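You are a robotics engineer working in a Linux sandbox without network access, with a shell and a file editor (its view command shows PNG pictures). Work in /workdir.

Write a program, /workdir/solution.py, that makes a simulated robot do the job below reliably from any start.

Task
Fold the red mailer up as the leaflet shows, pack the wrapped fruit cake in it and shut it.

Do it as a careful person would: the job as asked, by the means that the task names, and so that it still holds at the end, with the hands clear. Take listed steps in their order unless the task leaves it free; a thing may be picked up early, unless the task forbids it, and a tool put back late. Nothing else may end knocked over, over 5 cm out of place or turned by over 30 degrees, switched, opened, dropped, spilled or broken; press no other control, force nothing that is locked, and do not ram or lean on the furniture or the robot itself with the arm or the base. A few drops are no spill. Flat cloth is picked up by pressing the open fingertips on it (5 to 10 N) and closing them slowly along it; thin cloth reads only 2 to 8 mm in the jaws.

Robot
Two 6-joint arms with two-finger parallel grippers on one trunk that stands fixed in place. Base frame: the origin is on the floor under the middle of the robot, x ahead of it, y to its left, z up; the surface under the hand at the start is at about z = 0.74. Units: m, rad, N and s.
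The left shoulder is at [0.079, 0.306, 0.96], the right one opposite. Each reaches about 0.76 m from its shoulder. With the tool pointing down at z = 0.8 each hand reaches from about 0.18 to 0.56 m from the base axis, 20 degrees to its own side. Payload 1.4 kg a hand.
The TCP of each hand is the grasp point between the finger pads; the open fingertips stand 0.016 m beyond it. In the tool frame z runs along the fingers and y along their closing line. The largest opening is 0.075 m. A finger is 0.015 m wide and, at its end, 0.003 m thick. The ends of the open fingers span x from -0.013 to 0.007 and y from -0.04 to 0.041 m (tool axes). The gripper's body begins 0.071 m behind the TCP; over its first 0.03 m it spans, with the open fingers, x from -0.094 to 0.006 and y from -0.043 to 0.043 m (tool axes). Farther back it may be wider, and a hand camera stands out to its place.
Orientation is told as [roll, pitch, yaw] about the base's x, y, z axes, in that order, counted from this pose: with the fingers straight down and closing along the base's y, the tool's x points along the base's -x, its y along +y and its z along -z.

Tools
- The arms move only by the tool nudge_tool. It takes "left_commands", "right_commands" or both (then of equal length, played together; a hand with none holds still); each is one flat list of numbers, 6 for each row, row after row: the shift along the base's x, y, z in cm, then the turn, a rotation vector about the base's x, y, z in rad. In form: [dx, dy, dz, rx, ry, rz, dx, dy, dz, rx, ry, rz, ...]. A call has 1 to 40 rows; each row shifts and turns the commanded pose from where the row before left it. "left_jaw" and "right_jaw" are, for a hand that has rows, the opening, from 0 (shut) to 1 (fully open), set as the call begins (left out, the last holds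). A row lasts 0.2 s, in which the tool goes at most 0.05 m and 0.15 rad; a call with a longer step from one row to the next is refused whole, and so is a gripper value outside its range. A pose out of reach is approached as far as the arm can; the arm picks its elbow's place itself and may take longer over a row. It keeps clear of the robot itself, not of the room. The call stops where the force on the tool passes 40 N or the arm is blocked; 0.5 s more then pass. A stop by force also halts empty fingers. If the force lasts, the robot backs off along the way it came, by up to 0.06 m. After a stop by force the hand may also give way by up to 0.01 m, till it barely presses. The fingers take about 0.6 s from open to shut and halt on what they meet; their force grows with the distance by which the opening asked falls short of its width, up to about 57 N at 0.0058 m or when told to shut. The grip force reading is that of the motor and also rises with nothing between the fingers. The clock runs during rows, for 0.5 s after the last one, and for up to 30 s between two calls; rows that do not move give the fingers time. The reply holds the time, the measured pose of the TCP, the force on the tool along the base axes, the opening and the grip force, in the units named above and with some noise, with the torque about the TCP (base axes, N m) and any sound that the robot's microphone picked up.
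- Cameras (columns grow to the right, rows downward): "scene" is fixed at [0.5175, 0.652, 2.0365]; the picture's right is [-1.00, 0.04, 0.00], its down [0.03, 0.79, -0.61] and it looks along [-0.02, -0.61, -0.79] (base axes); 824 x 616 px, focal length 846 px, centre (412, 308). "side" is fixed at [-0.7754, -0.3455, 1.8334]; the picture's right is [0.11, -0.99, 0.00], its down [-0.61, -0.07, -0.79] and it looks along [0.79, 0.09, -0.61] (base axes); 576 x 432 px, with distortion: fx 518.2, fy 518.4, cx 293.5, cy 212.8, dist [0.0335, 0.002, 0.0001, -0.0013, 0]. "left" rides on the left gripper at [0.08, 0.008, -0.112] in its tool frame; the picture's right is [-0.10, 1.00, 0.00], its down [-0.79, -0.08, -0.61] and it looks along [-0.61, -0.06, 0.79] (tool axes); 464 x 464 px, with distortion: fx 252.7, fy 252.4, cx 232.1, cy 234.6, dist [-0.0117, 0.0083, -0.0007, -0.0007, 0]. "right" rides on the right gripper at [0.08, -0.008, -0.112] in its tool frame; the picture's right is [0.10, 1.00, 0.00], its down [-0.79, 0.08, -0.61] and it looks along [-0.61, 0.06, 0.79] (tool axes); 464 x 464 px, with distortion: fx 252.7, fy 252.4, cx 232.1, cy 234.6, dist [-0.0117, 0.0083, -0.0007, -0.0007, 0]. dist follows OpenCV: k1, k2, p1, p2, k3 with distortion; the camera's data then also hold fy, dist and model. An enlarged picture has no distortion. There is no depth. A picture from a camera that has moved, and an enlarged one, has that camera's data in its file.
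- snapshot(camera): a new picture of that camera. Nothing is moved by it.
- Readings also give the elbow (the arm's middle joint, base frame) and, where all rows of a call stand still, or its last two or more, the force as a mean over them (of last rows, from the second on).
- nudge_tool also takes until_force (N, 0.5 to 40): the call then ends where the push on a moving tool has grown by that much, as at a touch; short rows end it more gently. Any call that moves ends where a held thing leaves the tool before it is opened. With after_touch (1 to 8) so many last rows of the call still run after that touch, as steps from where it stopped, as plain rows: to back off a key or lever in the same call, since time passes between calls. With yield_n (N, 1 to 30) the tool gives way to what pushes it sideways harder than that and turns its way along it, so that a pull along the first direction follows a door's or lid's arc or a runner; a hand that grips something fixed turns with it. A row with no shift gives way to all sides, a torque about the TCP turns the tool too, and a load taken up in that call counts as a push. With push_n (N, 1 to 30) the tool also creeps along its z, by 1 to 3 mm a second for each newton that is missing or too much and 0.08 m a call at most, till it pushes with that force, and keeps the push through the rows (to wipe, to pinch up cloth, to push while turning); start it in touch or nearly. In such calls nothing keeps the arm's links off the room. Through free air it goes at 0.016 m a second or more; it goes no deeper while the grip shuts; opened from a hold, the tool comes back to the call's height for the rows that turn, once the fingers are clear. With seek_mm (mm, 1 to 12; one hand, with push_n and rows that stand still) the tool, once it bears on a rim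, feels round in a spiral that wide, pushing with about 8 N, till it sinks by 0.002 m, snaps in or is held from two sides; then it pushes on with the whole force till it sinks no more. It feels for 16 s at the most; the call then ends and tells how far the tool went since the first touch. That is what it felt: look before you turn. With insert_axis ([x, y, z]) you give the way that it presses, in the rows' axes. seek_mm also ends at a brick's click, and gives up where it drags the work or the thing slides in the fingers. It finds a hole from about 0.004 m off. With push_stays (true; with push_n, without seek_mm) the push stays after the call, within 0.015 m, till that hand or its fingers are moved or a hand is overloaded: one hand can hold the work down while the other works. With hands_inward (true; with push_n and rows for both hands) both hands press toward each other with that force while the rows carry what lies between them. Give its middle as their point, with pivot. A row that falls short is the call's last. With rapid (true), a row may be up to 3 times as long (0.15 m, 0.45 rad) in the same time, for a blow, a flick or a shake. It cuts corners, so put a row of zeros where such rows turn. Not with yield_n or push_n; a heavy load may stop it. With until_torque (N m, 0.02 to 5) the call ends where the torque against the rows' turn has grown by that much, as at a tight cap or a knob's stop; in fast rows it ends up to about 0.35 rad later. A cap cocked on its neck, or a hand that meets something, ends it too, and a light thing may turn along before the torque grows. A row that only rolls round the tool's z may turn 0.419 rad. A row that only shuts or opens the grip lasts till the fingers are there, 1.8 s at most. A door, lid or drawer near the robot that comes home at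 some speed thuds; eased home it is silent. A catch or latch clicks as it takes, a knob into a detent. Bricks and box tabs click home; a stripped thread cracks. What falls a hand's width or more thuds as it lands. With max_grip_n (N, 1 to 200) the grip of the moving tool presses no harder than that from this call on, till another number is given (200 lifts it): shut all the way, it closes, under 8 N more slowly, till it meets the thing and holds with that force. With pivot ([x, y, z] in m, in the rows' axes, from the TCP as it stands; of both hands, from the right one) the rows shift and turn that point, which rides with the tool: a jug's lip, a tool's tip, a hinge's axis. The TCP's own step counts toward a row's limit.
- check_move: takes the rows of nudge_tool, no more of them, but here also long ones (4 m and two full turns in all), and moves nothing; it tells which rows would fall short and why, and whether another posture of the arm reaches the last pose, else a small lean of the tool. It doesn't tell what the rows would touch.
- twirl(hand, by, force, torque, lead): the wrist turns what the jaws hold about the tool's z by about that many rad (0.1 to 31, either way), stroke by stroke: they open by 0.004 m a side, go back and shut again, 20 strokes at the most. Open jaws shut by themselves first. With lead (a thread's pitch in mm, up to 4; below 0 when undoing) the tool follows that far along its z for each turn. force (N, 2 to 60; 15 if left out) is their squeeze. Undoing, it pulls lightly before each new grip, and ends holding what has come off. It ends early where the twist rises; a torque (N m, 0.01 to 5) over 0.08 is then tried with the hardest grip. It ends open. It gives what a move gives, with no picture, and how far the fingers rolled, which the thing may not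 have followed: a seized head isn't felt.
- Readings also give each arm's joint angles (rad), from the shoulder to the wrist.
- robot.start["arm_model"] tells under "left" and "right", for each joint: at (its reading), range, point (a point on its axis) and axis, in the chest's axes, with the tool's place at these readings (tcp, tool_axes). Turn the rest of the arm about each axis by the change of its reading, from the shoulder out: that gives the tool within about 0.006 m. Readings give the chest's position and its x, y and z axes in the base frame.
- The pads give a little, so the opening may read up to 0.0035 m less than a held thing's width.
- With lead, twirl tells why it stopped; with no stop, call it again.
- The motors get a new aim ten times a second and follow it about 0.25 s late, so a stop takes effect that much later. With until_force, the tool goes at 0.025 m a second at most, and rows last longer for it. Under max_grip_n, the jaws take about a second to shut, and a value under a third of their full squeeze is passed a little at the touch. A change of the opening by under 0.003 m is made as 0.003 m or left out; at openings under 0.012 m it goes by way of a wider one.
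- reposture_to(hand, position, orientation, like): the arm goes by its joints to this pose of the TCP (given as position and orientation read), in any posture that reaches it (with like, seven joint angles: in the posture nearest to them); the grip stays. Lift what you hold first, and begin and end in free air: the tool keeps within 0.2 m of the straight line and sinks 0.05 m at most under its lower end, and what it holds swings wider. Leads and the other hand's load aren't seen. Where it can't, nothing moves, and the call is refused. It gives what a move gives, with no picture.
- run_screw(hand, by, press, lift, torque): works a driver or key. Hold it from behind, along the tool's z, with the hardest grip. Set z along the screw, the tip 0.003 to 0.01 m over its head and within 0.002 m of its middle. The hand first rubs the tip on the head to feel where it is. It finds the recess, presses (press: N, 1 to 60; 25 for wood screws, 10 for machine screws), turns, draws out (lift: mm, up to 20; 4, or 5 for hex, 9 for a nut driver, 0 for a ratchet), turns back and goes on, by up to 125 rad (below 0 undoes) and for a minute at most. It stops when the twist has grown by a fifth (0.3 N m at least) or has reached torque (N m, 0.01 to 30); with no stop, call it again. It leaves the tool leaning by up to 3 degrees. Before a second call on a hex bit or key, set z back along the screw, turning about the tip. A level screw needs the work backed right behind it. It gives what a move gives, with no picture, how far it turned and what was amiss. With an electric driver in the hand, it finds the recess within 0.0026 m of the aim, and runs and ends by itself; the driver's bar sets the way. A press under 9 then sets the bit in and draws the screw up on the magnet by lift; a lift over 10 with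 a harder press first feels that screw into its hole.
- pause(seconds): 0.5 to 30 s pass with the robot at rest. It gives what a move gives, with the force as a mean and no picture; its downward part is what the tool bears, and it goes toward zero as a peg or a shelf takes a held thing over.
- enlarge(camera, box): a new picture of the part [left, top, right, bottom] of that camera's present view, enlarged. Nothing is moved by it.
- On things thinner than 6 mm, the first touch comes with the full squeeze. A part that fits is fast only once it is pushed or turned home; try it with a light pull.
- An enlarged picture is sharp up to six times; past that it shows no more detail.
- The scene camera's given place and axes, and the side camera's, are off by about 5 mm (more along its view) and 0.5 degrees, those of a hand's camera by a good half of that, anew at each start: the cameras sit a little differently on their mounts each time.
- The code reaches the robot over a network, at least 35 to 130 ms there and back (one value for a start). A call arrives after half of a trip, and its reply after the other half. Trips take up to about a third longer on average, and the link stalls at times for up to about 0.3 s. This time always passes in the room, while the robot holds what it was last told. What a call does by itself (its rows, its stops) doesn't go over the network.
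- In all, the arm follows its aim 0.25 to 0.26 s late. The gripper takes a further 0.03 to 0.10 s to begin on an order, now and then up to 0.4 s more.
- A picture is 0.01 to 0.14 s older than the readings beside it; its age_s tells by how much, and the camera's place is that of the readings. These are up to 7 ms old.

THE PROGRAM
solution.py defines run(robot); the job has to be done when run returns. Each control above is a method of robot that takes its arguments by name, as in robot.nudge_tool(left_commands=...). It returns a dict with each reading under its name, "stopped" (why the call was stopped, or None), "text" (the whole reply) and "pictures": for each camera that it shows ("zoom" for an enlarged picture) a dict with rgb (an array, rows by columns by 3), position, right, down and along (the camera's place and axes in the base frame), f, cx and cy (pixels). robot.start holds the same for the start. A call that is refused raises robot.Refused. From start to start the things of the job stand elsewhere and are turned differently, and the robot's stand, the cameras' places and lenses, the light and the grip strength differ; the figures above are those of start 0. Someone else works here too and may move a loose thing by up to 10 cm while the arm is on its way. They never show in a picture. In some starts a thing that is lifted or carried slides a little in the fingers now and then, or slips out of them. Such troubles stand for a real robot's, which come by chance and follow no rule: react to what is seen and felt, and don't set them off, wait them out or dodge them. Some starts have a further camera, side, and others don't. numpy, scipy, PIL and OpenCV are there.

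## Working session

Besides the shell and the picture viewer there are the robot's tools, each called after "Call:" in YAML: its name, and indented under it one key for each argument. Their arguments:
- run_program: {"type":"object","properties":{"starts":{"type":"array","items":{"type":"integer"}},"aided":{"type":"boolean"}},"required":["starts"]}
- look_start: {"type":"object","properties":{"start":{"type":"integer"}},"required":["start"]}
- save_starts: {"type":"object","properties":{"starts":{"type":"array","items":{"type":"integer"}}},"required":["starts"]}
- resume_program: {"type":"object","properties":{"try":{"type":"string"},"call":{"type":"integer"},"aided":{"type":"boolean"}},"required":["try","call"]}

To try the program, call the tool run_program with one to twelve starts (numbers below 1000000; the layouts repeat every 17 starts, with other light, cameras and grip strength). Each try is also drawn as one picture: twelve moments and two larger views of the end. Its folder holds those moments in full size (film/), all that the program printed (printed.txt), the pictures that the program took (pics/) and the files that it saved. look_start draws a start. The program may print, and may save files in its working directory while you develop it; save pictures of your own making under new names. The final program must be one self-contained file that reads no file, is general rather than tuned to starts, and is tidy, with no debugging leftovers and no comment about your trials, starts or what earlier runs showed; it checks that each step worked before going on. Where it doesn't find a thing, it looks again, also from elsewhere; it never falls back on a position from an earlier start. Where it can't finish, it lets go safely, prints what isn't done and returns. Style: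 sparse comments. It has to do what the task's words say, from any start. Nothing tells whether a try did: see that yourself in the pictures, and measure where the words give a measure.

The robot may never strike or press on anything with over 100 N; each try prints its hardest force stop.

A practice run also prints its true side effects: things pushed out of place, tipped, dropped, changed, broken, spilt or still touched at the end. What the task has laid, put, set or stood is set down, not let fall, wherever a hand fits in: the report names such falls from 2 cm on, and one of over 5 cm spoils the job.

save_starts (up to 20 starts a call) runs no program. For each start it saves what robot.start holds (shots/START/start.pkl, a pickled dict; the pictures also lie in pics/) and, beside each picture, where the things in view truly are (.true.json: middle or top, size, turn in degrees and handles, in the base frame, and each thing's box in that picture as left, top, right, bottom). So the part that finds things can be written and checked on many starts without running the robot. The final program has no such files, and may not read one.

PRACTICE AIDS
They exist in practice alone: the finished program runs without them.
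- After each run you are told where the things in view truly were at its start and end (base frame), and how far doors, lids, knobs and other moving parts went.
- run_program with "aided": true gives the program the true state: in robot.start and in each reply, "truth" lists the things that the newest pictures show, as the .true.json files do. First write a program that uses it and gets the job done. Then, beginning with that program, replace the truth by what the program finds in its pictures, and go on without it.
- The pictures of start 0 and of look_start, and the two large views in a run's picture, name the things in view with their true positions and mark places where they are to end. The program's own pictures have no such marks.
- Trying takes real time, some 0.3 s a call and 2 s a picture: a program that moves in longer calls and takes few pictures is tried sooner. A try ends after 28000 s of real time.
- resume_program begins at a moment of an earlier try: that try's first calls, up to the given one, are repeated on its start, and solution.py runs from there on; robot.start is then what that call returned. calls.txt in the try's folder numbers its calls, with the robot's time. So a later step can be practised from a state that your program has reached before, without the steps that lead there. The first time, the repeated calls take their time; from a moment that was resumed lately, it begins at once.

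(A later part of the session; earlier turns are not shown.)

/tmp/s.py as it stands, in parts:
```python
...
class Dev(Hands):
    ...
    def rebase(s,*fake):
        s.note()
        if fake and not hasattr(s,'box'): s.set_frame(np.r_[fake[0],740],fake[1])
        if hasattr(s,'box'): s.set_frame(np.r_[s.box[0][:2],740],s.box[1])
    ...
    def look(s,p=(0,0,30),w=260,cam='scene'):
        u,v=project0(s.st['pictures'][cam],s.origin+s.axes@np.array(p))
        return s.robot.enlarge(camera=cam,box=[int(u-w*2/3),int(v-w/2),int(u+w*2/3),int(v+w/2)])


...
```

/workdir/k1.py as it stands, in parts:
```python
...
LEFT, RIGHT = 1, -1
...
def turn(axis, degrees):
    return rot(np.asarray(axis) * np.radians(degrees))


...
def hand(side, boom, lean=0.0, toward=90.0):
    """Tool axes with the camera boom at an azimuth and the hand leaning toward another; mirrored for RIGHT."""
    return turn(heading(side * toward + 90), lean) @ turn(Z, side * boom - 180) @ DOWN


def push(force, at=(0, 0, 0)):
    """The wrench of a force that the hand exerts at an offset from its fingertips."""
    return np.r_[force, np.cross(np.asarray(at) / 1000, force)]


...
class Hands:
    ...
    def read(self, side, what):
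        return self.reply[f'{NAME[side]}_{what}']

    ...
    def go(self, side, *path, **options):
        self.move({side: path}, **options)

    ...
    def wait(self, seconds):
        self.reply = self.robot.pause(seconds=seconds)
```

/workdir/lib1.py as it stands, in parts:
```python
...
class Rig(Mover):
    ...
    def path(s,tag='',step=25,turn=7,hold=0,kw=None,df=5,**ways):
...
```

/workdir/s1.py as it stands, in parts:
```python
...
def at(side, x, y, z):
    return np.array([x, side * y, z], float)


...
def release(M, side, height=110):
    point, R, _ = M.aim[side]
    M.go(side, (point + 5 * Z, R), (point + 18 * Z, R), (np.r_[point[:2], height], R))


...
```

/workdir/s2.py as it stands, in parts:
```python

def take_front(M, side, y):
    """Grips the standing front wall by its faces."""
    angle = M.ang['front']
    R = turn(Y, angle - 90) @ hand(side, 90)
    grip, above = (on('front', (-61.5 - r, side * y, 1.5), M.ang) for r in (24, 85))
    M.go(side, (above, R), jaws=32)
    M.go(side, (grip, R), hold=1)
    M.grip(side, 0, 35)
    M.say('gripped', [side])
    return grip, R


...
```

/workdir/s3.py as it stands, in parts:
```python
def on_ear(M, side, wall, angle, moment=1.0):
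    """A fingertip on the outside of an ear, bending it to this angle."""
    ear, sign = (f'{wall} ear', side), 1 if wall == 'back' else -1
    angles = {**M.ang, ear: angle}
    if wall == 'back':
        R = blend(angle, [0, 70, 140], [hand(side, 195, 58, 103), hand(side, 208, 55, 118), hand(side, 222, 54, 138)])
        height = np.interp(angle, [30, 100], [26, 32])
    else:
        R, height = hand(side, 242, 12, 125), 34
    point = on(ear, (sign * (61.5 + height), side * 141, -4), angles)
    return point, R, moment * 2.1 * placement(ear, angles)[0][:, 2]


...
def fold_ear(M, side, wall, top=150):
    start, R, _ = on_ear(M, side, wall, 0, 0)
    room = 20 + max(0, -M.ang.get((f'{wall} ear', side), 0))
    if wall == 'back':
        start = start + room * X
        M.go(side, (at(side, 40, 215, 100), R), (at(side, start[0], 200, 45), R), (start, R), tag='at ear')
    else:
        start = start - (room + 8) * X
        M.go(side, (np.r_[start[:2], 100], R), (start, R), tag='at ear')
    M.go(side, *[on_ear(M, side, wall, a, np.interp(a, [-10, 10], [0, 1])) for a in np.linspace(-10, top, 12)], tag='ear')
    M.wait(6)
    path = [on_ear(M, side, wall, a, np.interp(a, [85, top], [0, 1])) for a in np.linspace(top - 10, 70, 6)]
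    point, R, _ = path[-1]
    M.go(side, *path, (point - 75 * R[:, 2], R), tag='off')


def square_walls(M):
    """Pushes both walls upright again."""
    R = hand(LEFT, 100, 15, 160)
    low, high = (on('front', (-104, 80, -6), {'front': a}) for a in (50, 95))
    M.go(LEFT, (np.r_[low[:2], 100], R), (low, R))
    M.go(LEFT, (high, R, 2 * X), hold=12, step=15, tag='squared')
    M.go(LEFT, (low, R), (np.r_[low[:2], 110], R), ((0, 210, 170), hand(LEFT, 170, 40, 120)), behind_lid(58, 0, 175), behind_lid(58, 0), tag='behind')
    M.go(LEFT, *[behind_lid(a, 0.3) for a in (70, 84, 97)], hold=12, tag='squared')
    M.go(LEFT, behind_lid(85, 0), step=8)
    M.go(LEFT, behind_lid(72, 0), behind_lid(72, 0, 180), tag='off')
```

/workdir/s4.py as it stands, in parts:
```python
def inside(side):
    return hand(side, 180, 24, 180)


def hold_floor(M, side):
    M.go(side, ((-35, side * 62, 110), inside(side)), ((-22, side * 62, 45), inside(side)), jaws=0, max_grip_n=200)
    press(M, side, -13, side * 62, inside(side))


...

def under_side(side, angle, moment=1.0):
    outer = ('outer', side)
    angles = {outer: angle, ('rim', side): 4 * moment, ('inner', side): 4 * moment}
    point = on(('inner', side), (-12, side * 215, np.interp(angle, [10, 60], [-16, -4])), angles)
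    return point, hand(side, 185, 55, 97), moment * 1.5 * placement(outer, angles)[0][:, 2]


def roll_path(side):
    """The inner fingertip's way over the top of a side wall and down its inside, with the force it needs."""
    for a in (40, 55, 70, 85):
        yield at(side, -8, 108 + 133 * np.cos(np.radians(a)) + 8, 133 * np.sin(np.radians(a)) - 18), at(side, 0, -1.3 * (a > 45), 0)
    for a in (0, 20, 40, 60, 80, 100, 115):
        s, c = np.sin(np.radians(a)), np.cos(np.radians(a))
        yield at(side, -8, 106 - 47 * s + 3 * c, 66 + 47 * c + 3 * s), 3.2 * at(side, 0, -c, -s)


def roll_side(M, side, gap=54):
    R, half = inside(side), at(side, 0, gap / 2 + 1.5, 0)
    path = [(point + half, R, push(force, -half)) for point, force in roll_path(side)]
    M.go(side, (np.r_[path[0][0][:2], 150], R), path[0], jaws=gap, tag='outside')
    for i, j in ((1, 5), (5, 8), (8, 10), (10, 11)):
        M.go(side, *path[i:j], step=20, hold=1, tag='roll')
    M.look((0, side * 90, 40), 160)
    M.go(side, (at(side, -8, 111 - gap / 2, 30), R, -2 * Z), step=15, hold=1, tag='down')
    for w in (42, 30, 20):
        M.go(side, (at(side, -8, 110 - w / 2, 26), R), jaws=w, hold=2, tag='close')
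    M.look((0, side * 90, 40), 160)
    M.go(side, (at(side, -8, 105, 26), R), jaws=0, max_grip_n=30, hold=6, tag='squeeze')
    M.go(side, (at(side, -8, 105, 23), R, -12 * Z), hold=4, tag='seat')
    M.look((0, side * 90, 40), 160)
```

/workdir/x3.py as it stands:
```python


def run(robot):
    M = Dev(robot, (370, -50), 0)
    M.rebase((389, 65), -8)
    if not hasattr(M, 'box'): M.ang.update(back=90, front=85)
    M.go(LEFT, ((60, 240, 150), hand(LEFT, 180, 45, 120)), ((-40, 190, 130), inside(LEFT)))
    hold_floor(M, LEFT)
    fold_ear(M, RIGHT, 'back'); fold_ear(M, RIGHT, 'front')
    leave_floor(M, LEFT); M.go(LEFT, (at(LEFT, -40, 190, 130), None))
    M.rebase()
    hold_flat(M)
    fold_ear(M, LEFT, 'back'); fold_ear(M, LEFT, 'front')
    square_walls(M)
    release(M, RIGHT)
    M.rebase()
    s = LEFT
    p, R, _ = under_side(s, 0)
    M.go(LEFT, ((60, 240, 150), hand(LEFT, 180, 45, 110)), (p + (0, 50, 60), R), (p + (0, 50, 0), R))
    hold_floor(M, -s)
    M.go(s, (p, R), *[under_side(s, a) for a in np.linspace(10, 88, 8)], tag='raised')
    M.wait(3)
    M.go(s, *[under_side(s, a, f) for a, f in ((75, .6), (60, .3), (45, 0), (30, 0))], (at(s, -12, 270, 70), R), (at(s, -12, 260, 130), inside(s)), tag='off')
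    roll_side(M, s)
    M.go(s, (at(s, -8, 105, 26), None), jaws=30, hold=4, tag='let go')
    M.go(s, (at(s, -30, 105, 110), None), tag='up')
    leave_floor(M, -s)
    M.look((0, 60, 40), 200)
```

View /workdir/v/m.png

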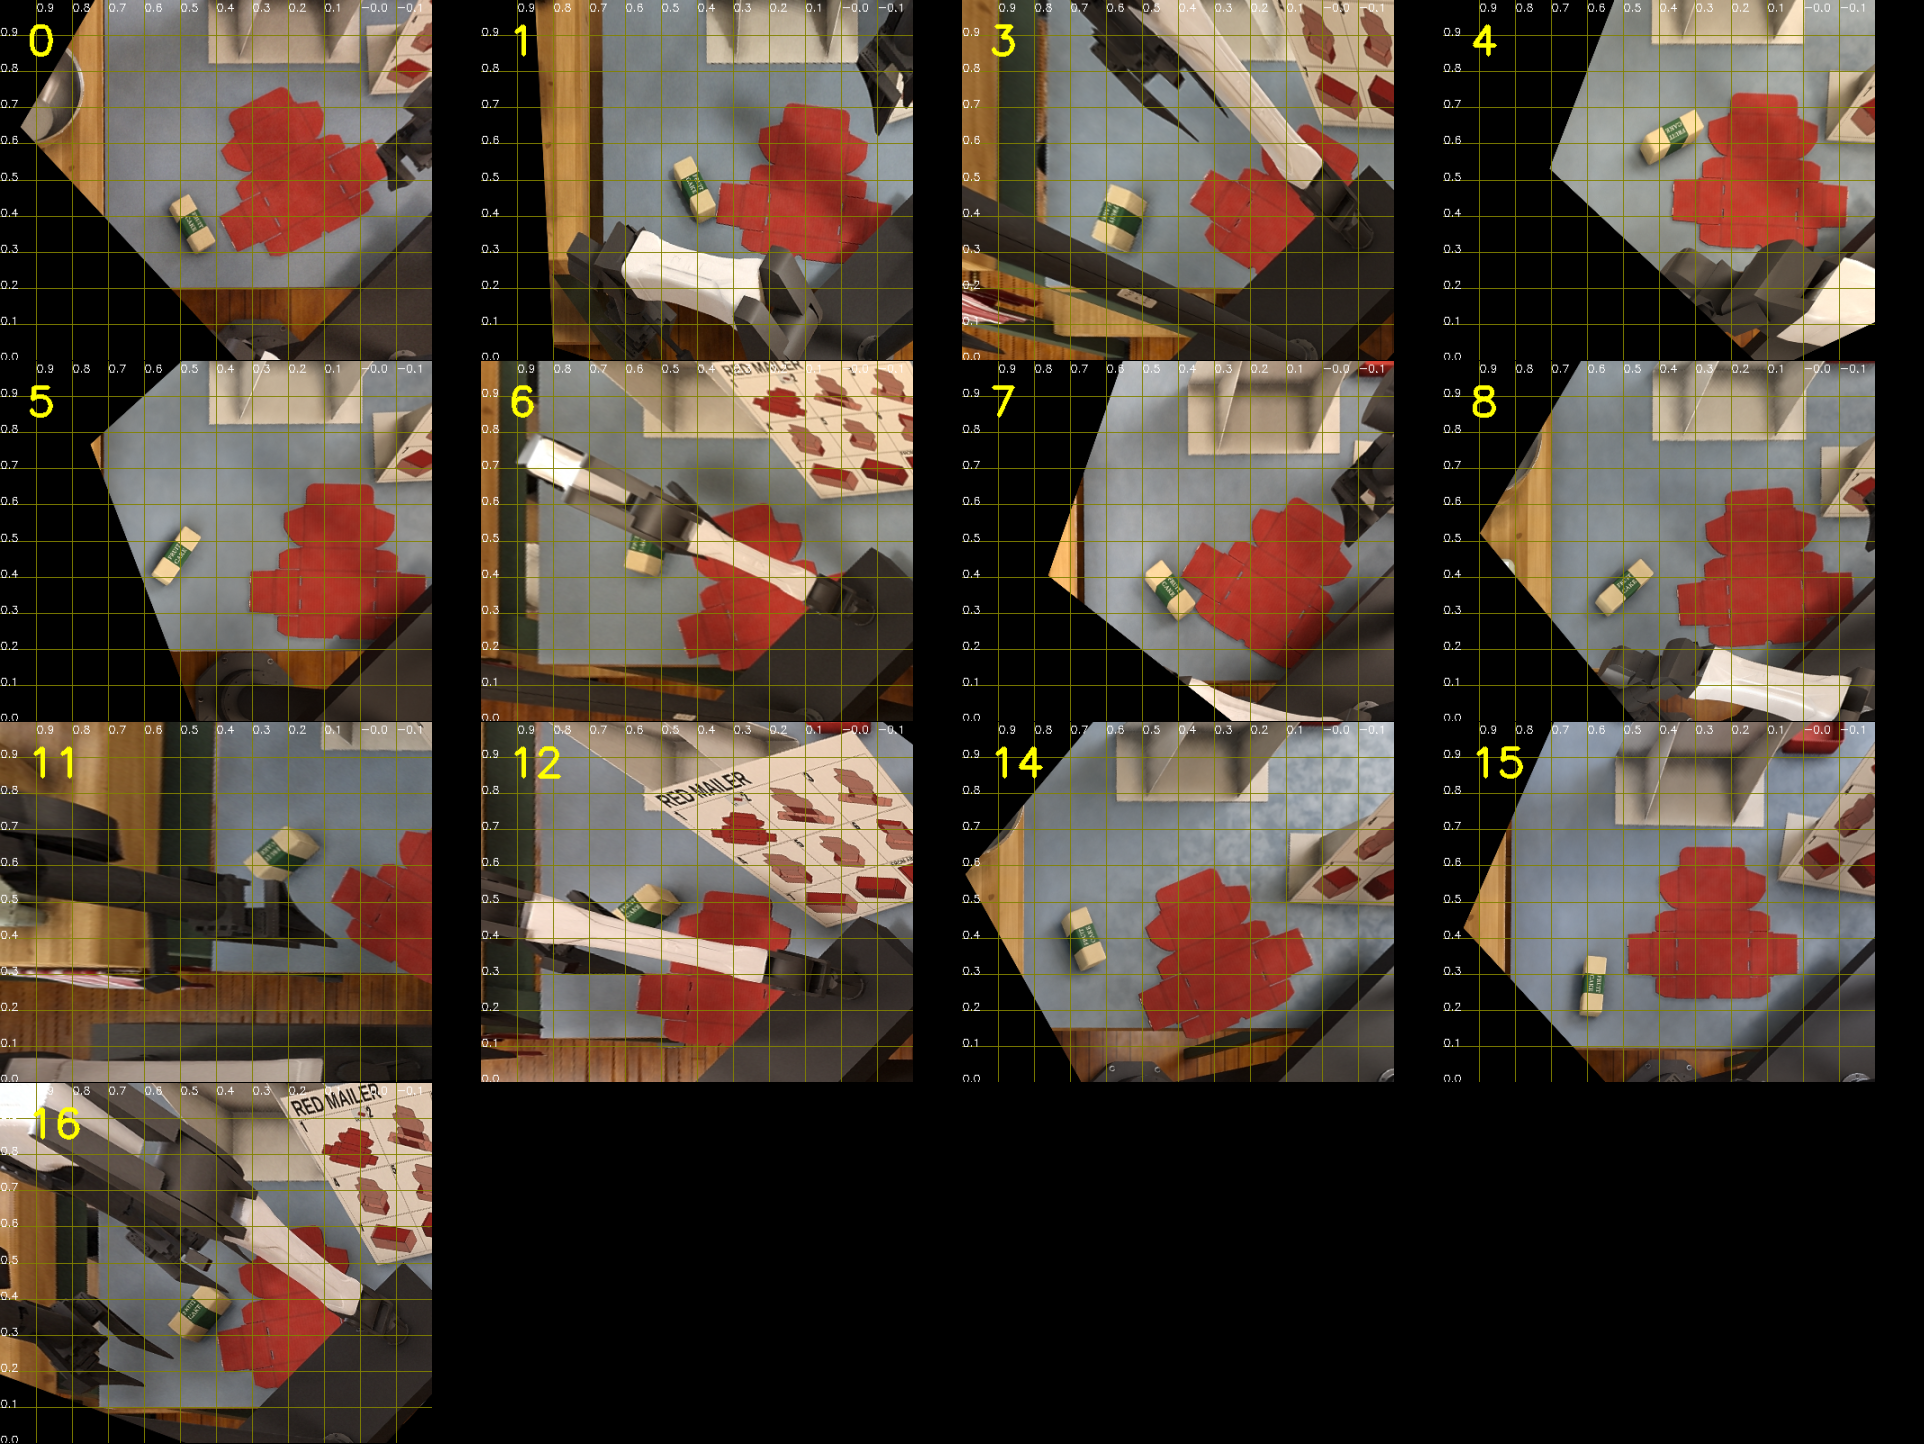

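```bash
cd /workdir
python3 - <<'EOF'
s=open('s3.py').read()
s=s.replace("[hand(side, 195, 58, 103), hand(side, 208, 55, 118)","[hand(side, 200, 54, 108), hand(side, 208, 54, 118)")
s=s.replace("M.go(side, (at(side, 40, 215, 100), R), (at(side, start[0], 200, 45), R), (start, R), tag='at ear')",
"M.go(side, (at(side, 30, 195, 110), R), (at(side, start[0], 178, 70), R), (at(side, start[0], 160, 35), R), (start, R), tag='at ear')")
s=s.replace("room = 20 + max(0, -M.ang.get((f'{wall} ear', side), 0))","room = 20 + 0.8 * max(0, -M.ang.get((f'{wall} ear', side), 0))")
open('s3.py','w').write(s)
s=open('s2.py').read()
s=s.replace('''def take_front(M, side, y):''','''def take_front(M, side, y, lean=0, force=35):''').replace("R = turn(Y, angle - 90) @ hand(side, 90)","R = turn(Y, angle - 90) @ hand(side, 90, lean)").replace("M.grip(side, 0, 35)","M.grip(side, 0, force)")
open('s2.py','w').write(s)
s=open('s4.py').read()
a=s.index("def under_side"); b=s.index("def roll_path")
s=s[:a]+'''def crease_side(M, side, top=64):
    """Rolls the mailer over the foot of a side wall, so that the table bends that wall up."""
    grip, R = take_front(M, side, 68, -12, 200)
    hinge, upright = at(side, 0, 108.2, 0), turn(Y, 90 - M.ang['front'])
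    foot = np.array([-61.5, 0, 1.5])
    grip, R = foot + upright @ (grip - foot), upright @ R

    def rolled(angle, moment):
        roll = turn(X, -side * angle)
        point = hinge + roll @ (grip - hinge)
        return point, roll @ R, push(-4 * Z, hinge - point + 30 * -X * 0) * (1, 1, 1, 1, 0, 0) + np.r_[0, 0, 0, -side * 0.17 * moment, 0, 0]

    M.go(side, rolled(0, 0), tag='upright')
    for a0, a1 in ((8, 30), (38, top)):
        M.go(side, *[rolled(a, 1) for a in np.linspace(a0, a1, 4)], tag='rolled')
    M.look((0, side * 90, 40), 240)
    M.wait(8)
    M.go(side, *[rolled(a, a > 40) for a in np.linspace(top - 8, 0, 8)], (grip, R), tag='back')
    M.grip(side, 30)
    M.go(side, (grip + 75 * Z, R), tag='let go')


'''+s[b:]
s=s.replace('''    for a in (40, 55, 70, 85):
        yield at(side, -8, 108 + 133 * np.cos(np.radians(a)) + 8, 133 * np.sin(np.radians(a)) - 18), at(side, 0, -1.3 * (a > 45), 0)
''','''    for a in (15, 30, 45, 60, 75, 88):
        s, c = np.sin(np.radians(a)), np.cos(np.radians(a))
        yield at(side, -8, 108 + 133 * c + np.interp(a, [15, 30, 60], [10, -2, 4]), 133 * s - 20), 1.3 * (a > 20) * at(side, 0, -1, c)
''')
s=s.replace('''    path = [(point + half, R, push(force, -half)) for point, force in roll_path(side)]
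    M.go(side, (np.r_[path[0][0][:2], 150], R), path[0], jaws=gap, tag='outside')
    for i, j in ((1, 5), (5, 8), (8, 10), (10, 11)):''','''    path = []
    for i, (point, force) in enumerate(roll_path(side)):
        lean = turn(X, -side * np.interp(i, [2, 6], [25, 0]))
        path.append((point + lean @ half, lean @ R, push(force, -lean @ half)))
    M.go(side, (np.r_[path[0][0][:2], 130], path[0][1]), path[0], jaws=gap, tag='outside')
    for i, j in ((1, 3), (3, 7), (7, 10), (10, 12), (12, 13)):''')
open('s4.py','w').write(s)
s=open('x3.py').read()
a=s.index("    square_walls(M)"); b=s.index("    roll_side(M, s)")
s=s[:a]+'''    square_walls(M)
    release(M, RIGHT)
    M.go(LEFT, ((0, 210, 170), hand(LEFT, 170, 30, 130)), ((-70, 190, 130), hand(LEFT, 100)))
    M.rebase()
    s = LEFT
    crease_side(M, s)
    M.go(s, (at(s, -40, 220, 140), inside(s)))
    M.rebase()
    hold_floor(M, -s)
'''+s[b:]
open('x3.py','w').write(s)
EOF
sh b.sh s1.py s2.py s3.py s4.py x3.py; python3 fake.py 2 2>&1 | cut -c1-150 | tail -2
```

```text
let go l[-8 105 26] e[0 0 0] F[0 0 1] w30.0/0
up l[-30 105 110] e[0 0 0] F[0 0 1] w30.0/0
```

```bash
cd /workdir && ls
```

```text
b.sh
cal2.pkl
calfit.py
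col.py
dev.py
fake.py
fing.py
ik.py
k1.py
lay.py
lib0.py
lib1.py
mom.py
mont.py
old
pics
reach.py
rect0.py
room.py
runs
s1.py
s2.py
s3.py
s4.py
shots
solution.py
st2.py
start0
stiff.py
stiff2.py
t3.py
t4.py
top.py
v
vis0.py
x1.py
x2.py
x3.py
x4.py
```

```bash
cd /workdir && cat k1.py
```

```text
"""Folds the red mailer, packs the fruit cake and shuts the lid.

Hand poses are those of the fingertips, in mm and degrees, in the mailer's frame:
origin on the table under the middle of its floor, x toward the lid, y to the left.
"""
import cv2
import numpy as np
from scipy.spatial.transform import Rotation

LEFT, RIGHT = 1, -1
SIDES = (LEFT, RIGHT)
NAME = {LEFT: 'left', RIGHT: 'right'}
JOINTS = [0, 1, 3, 4, 5, 6]
STIFFNESS = np.array([250, 300, 350, 22, 14, 10.0])
STRETCHED = np.array([0, 0, np.pi / 2, 0, np.pi / 2, 0])
DOWN = np.diag([-1.0, 1, -1])
X, Y, Z = np.eye(3)
TIP = 16.0
JAWS = 75.0


class Trouble(Exception):
    pass


def rot(vector):
    return cv2.Rodrigues(np.array(vector, float))[0]


def turn(axis, degrees):
    return rot(np.asarray(axis) * np.radians(degrees))


def rotvec(matrix):
    return Rotation.from_matrix(matrix).as_rotvec()


def heading(degrees):
    return turn(Z, degrees)[:, 0]


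def hand(side, boom, lean=0.0, toward=90.0):
    """Tool axes with the camera boom at an azimuth and the hand leaning toward another; mirrored for RIGHT."""
    return turn(heading(side * toward + 90), lean) @ turn(Z, side * boom - 180) @ DOWN


def push(force, at=(0, 0, 0)):
    """The wrench of a force that the hand exerts at an offset from its fingertips."""
    return np.r_[force, np.cross(np.asarray(at) / 1000, force)]


class Arm:
    """Kinematics in the base frame (mm), with the joint offsets that the calibration finds."""

    def __init__(self, start, side):
        model, chest = start['arm_model'][NAME[side]], np.array(start['chest position'])
        axes = np.array(model['axis'])[JOINTS]
        self.zero = np.array(model['at'])[JOINTS]
        self.limits = np.array(model['range'])[JOINTS]
        self.points = (np.array(model['point'])[JOINTS] + chest) * 1000
        self.axes = axes / np.linalg.norm(axes, axis=1)[:, None]
        self.tcp = (np.array(model['tcp']) + chest) * 1000
        self.tool = Rotation.from_matrix(np.array(model['tool_axes']).T).as_matrix()
        self.tcp, self.tool, self.points, self.axes = self.chain(STRETCHED)
        self.zero = STRETCHED
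        self.offsets = np.zeros(6)
        self.mount = np.zeros(6)

    def chain(self, q):
        R, t, points, axes = np.eye(3), np.zeros(3), [], []
        for point, axis, angle in zip(self.points, self.axes, q - self.zero):
            point, axis = R @ point + t, R @ axis
            points.append(point)
            axes.append(axis)
            step = rot(axis * angle)
            R, t = step @ R, step @ (t - point) + point
        return R @ self.tcp + t, R @ self.tool, np.array(points), np.array(axes)

    def give(self, q, wrench):
        """How far the soft joints yield while the fingertips exert a wrench."""
        tcp, R, points, axes = self.chain(q)
        return (np.cross(axes, (tcp + TIP * R[:, 2] - points) / 1000) @ wrench[:3] + axes @ wrench[3:]) / STIFFNESS

    def solve(self, tip, R):
        """Joint angles that put the fingertips there, or None."""
        P, sign = self.points, np.sign(self.axes.sum(1))
        knuckle = np.array([P[4, 0], P[0, 1], P[5, 2]])
        whole = R @ self.tool.T
        wrist = tip - R[:, 2] * TIP - whole @ (self.tcp - knuckle) - P[0]
        swing = np.arctan2(wrist[1], wrist[0])
        pitch, yaw, roll = Rotation.from_matrix(rot(-swing * Z) @ whole).as_euler('YZX')
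        upper, fore, last = (complex(v[2], v[0]) for v in (P[2] - P[1], P[3] - P[2], knuckle - P[3]))
        span = complex(wrist[2] + P[0, 2] - P[1, 2], np.hypot(*wrist[:2]) + P[0, 0] - P[1, 0]) - last * np.exp(1j * pitch)
        cosine = (abs(span) ** 2 - abs(upper) ** 2 - abs(fore) ** 2) / (2 * abs(upper) * abs(fore))
        if abs(cosine) > 0.985:
            return None
        elbow = np.arccos(cosine) - np.angle(fore / upper)
        shoulder = np.angle(span / (upper + fore * np.exp(1j * elbow)))
        q = sign * [swing, shoulder, elbow, (pitch - shoulder - elbow + np.pi) % (2 * np.pi) - np.pi, yaw, roll] + STRETCHED
        return q if self.margin(q - self.offsets) > 0 else None

    def margin(self, q):
        return min((q - self.limits[:, 0]).min(), (self.limits[:, 1] - q).min())


def mirrored(points):
    return [(x, -y) for x, y in points]


def symmetric(points):
    return points + mirrored(points)[::-1]


def blank():
    """The panels of the die-cut card: parent, a point of the crease, the crease's axis, outline."""
    panels = {
        'floor': (None, (0, 0), Z, symmetric([(-61.5, 108.2), (61.5, 108.2)])),
        'front': ('floor', (-61.5, 0), Y, symmetric([(-114, 3), (-118, 9), (-124, 10.6), (-124, 105), (-61.5, 105)])),
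        'back': ('floor', (61.5, 0), -Y, symmetric([(61.5, 105), (124.6, 105)])),
        'lid': ('back', (124.6, 0), -Y, symmetric([(124.6, 96.6), (243.6, 96.6)])),
        'flap': ('lid', (243.6, 0), -Y, symmetric([(243.6, 91.6), (277, 91.6), (286, 90), (293, 85), (297.5, 78), (299, 70)])),
    }
    ear = [(64.3, 105), (64.3, 157), (68, 161), (106.5, 161), (120.3, 136), (122, 105)]
    inner = [(58.7, 178), (55.8, 237.5), (44, 237.5), (42, 240.5), (22, 240.5), (20, 237.5)]
    wing = [(127, 96.6), (128, 104), (133, 115), (143, 126), (158, 138), (177, 149.7), (218, 149.7), (236.5, 96.6)]
    for s in SIDES:
        for name, parent, crease, outline in (
                ('front ear', 'front', 105, [(-x, y) for x, y in ear]),
                ('back ear', 'back', 105, ear),
                ('outer', 'floor', 108.2, [(-62.7, 108.2), (-62.7, 171.3), (62.7, 171.3), (62.7, 108.2)]),
                ('rim', ('outer', s), 171.3, [(-58.7, 171.3), (-58.7, 178), (58.7, 178), (58.7, 171.3)]),
                ('inner', ('rim', s), 178, inner + [(-x, y) for x, y in inner[::-1]]),
                ('wing', 'lid', 96.6, wing)):
            panels[name, s] = (parent, (0, s * crease), s * X, outline if s > 0 else mirrored(outline))
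    return panels


PANELS = blank()
CARD = 3.0


def placement(panel, angles):
    """Rotation and shift that take a point of the flat card to where the folds have brought it."""
    parent, crease, axis, _ = PANELS[panel]
    if parent is None:
        return np.eye(3), np.zeros(3)
    R, t = placement(parent, angles)
    fold, crease = turn(axis, angles.get(panel, 0)), np.r_[crease, CARD / 2]
    return R @ fold, R @ (crease - fold @ crease) + t


def on(panel, point, angles):
    R, t = placement(panel, angles)
    return np.asarray(point, float) @ R.T + t


class Hands:
    """Moves both hands along paths given in the mailer's frame."""

    def __init__(self, robot, start):
        self.robot, self.reply = robot, robot.start
        self.arms = {s: Arm(start, s) for s in SIDES}
        self.origin, self.axes = np.array([0, 0, 740.0]), np.eye(3)
        self.sync()

    def read(self, side, what):
        return self.reply[f'{NAME[side]}_{what}']

    def joints(self, side):
        return np.array(self.read(side, 'joint angles'))[JOINTS]

    def opening(self, side):
        return self.read(side, 'opening') * 1000

    def tip(self, side):
        arm = self.arms[side]
        tcp, R = arm.chain(self.joints(side) + arm.offsets)[:2]
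        return self.axes.T @ (tcp + TIP * R[:, 2] - self.origin), self.axes.T @ R

    def sync(self):
        self.sent = {s: (np.array(self.read(s, 'position')) * 1000,
                         Rotation.from_euler('xyz', self.read(s, 'orientation')).as_matrix() @ DOWN) for s in SIDES}
        self.aim = {s: (*self.tip(s), np.zeros(6)) for s in SIDES}

    def set_frame(self, origin, yaw):
        axes = turn(Z, yaw)
        change, shift = axes.T @ self.axes, axes.T @ (self.origin - origin)
        self.aim = {s: (change @ p + shift, change @ R, np.r_[change @ w[:3], change @ w[3:]])
                    for s, (p, R, w) in self.aim.items()}
        self.origin, self.axes = np.array(origin, float), axes

    def solve(self, side, point, R):
        return self.arms[side].solve(self.origin + self.axes @ point, self.axes @ R)

    def postures(self, side, start, goal, count):
        """Joint angles along a straight move, or along a move by the joints where that leaves the arm's reach."""
        (p0, R0), (p, R) = start, goal
        spin, shares = rotvec(R @ R0.T), np.arange(count + 1) / count
        angles = [self.solve(side, p0 + f * (p - p0), rot(f * spin) @ R0) for f in shares]
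        if angles[-1] is None:
            raise Trouble(f'the {NAME[side]} hand cannot reach {np.round(p)}')
        if any(q is None for q in angles[1:]):
            first = self.joints(side) + self.arms[side].offsets if angles[0] is None else angles[0]
            angles = [first + f * (angles[-1] - first) for f in shares]
        return zip(shares[1:], angles[1:])

    def rows(self, side, path, step):
        arm, rows, sent, (p0, R0, w0) = self.arms[side], [], self.sent[side], self.aim[side]
        for p, R, *wrench in path:
            p, R = p0 if p is None else np.array(p, float), R0 if R is None else R
            w = np.r_[wrench[0], 0, 0, 0][:6] if wrench else np.zeros(6)
            count = int(max(np.linalg.norm(p - p0) / step, np.linalg.norm(rotvec(R @ R0.T)) / min(0.13, step / 120),
                            np.linalg.norm((w - w0)[:3]) / 5)) + 1
            for f, q in self.postures(side, (p0, R0), (p, R), count):
                load = ((w0 + f * (w - w0)).reshape(2, 3) @ self.axes.T).ravel()
                new = arm.chain(q - arm.offsets + arm.give(q, load))[:2]
                row = np.r_[(new[0] - sent[0]) / 10, rotvec(new[1] @ sent[1].T)]
                parts = int(max(np.linalg.norm(row[:3]) / 4.9, np.linalg.norm(row[3:]) / 0.148)) + 1
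                rows += [(row / parts).tolist()] * parts
                sent = new
            p0, R0, w0 = p, R, w
        return rows, sent, (p0, R0, w0)

    def move(self, paths, step=40, hold=0, jaws=None, carrying=False, **options):
        """Runs a path of (point, axes[, wrench]) for one hand or both; None keeps the point or axes."""
        plans = {s: self.rows(s, path, step) for s, path in paths.items()}
        count = max(len(plan[0]) for plan in plans.values()) + hold
        for s, (_, sent, aim) in plans.items():
            self.sent[s], self.aim[s] = sent, aim
            if jaws is not None:
                options[f'{NAME[s]}_jaw'] = float(np.clip(jaws / JAWS, 0, 1))
        for first in range(0, count, 40):
            for s, (rows, _, _) in plans.items():
                options[f'{NAME[s]}_commands'] = sum((rows + [[0.0] * 6] * count)[first:min(count, first + 40)], [])
            self.reply = self.robot.nudge_tool(**options)
            if self.reply['stopped'] or 'out of reach' in self.reply['text']:
                aims = dict(self.aim)
                self.sync()
                if 'left the tool' in self.reply['text'] and not carrying:
                    return self.move({s: [aims[s]] for s in SIDES}, step=10, hold=hold, carrying=True)
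                raise Trouble(self.reply['stopped'] or 'an arm fell short of its aim')

    def go(self, side, *path, **options):
        self.move({side: path}, **options)

    def grip(self, side, opening, force=200, hold=4):
        self.go(side, self.aim[side], jaws=opening, hold=hold, max_grip_n=force)

    def wait(self, seconds):
        self.reply = self.robot.pause(seconds=seconds)
```

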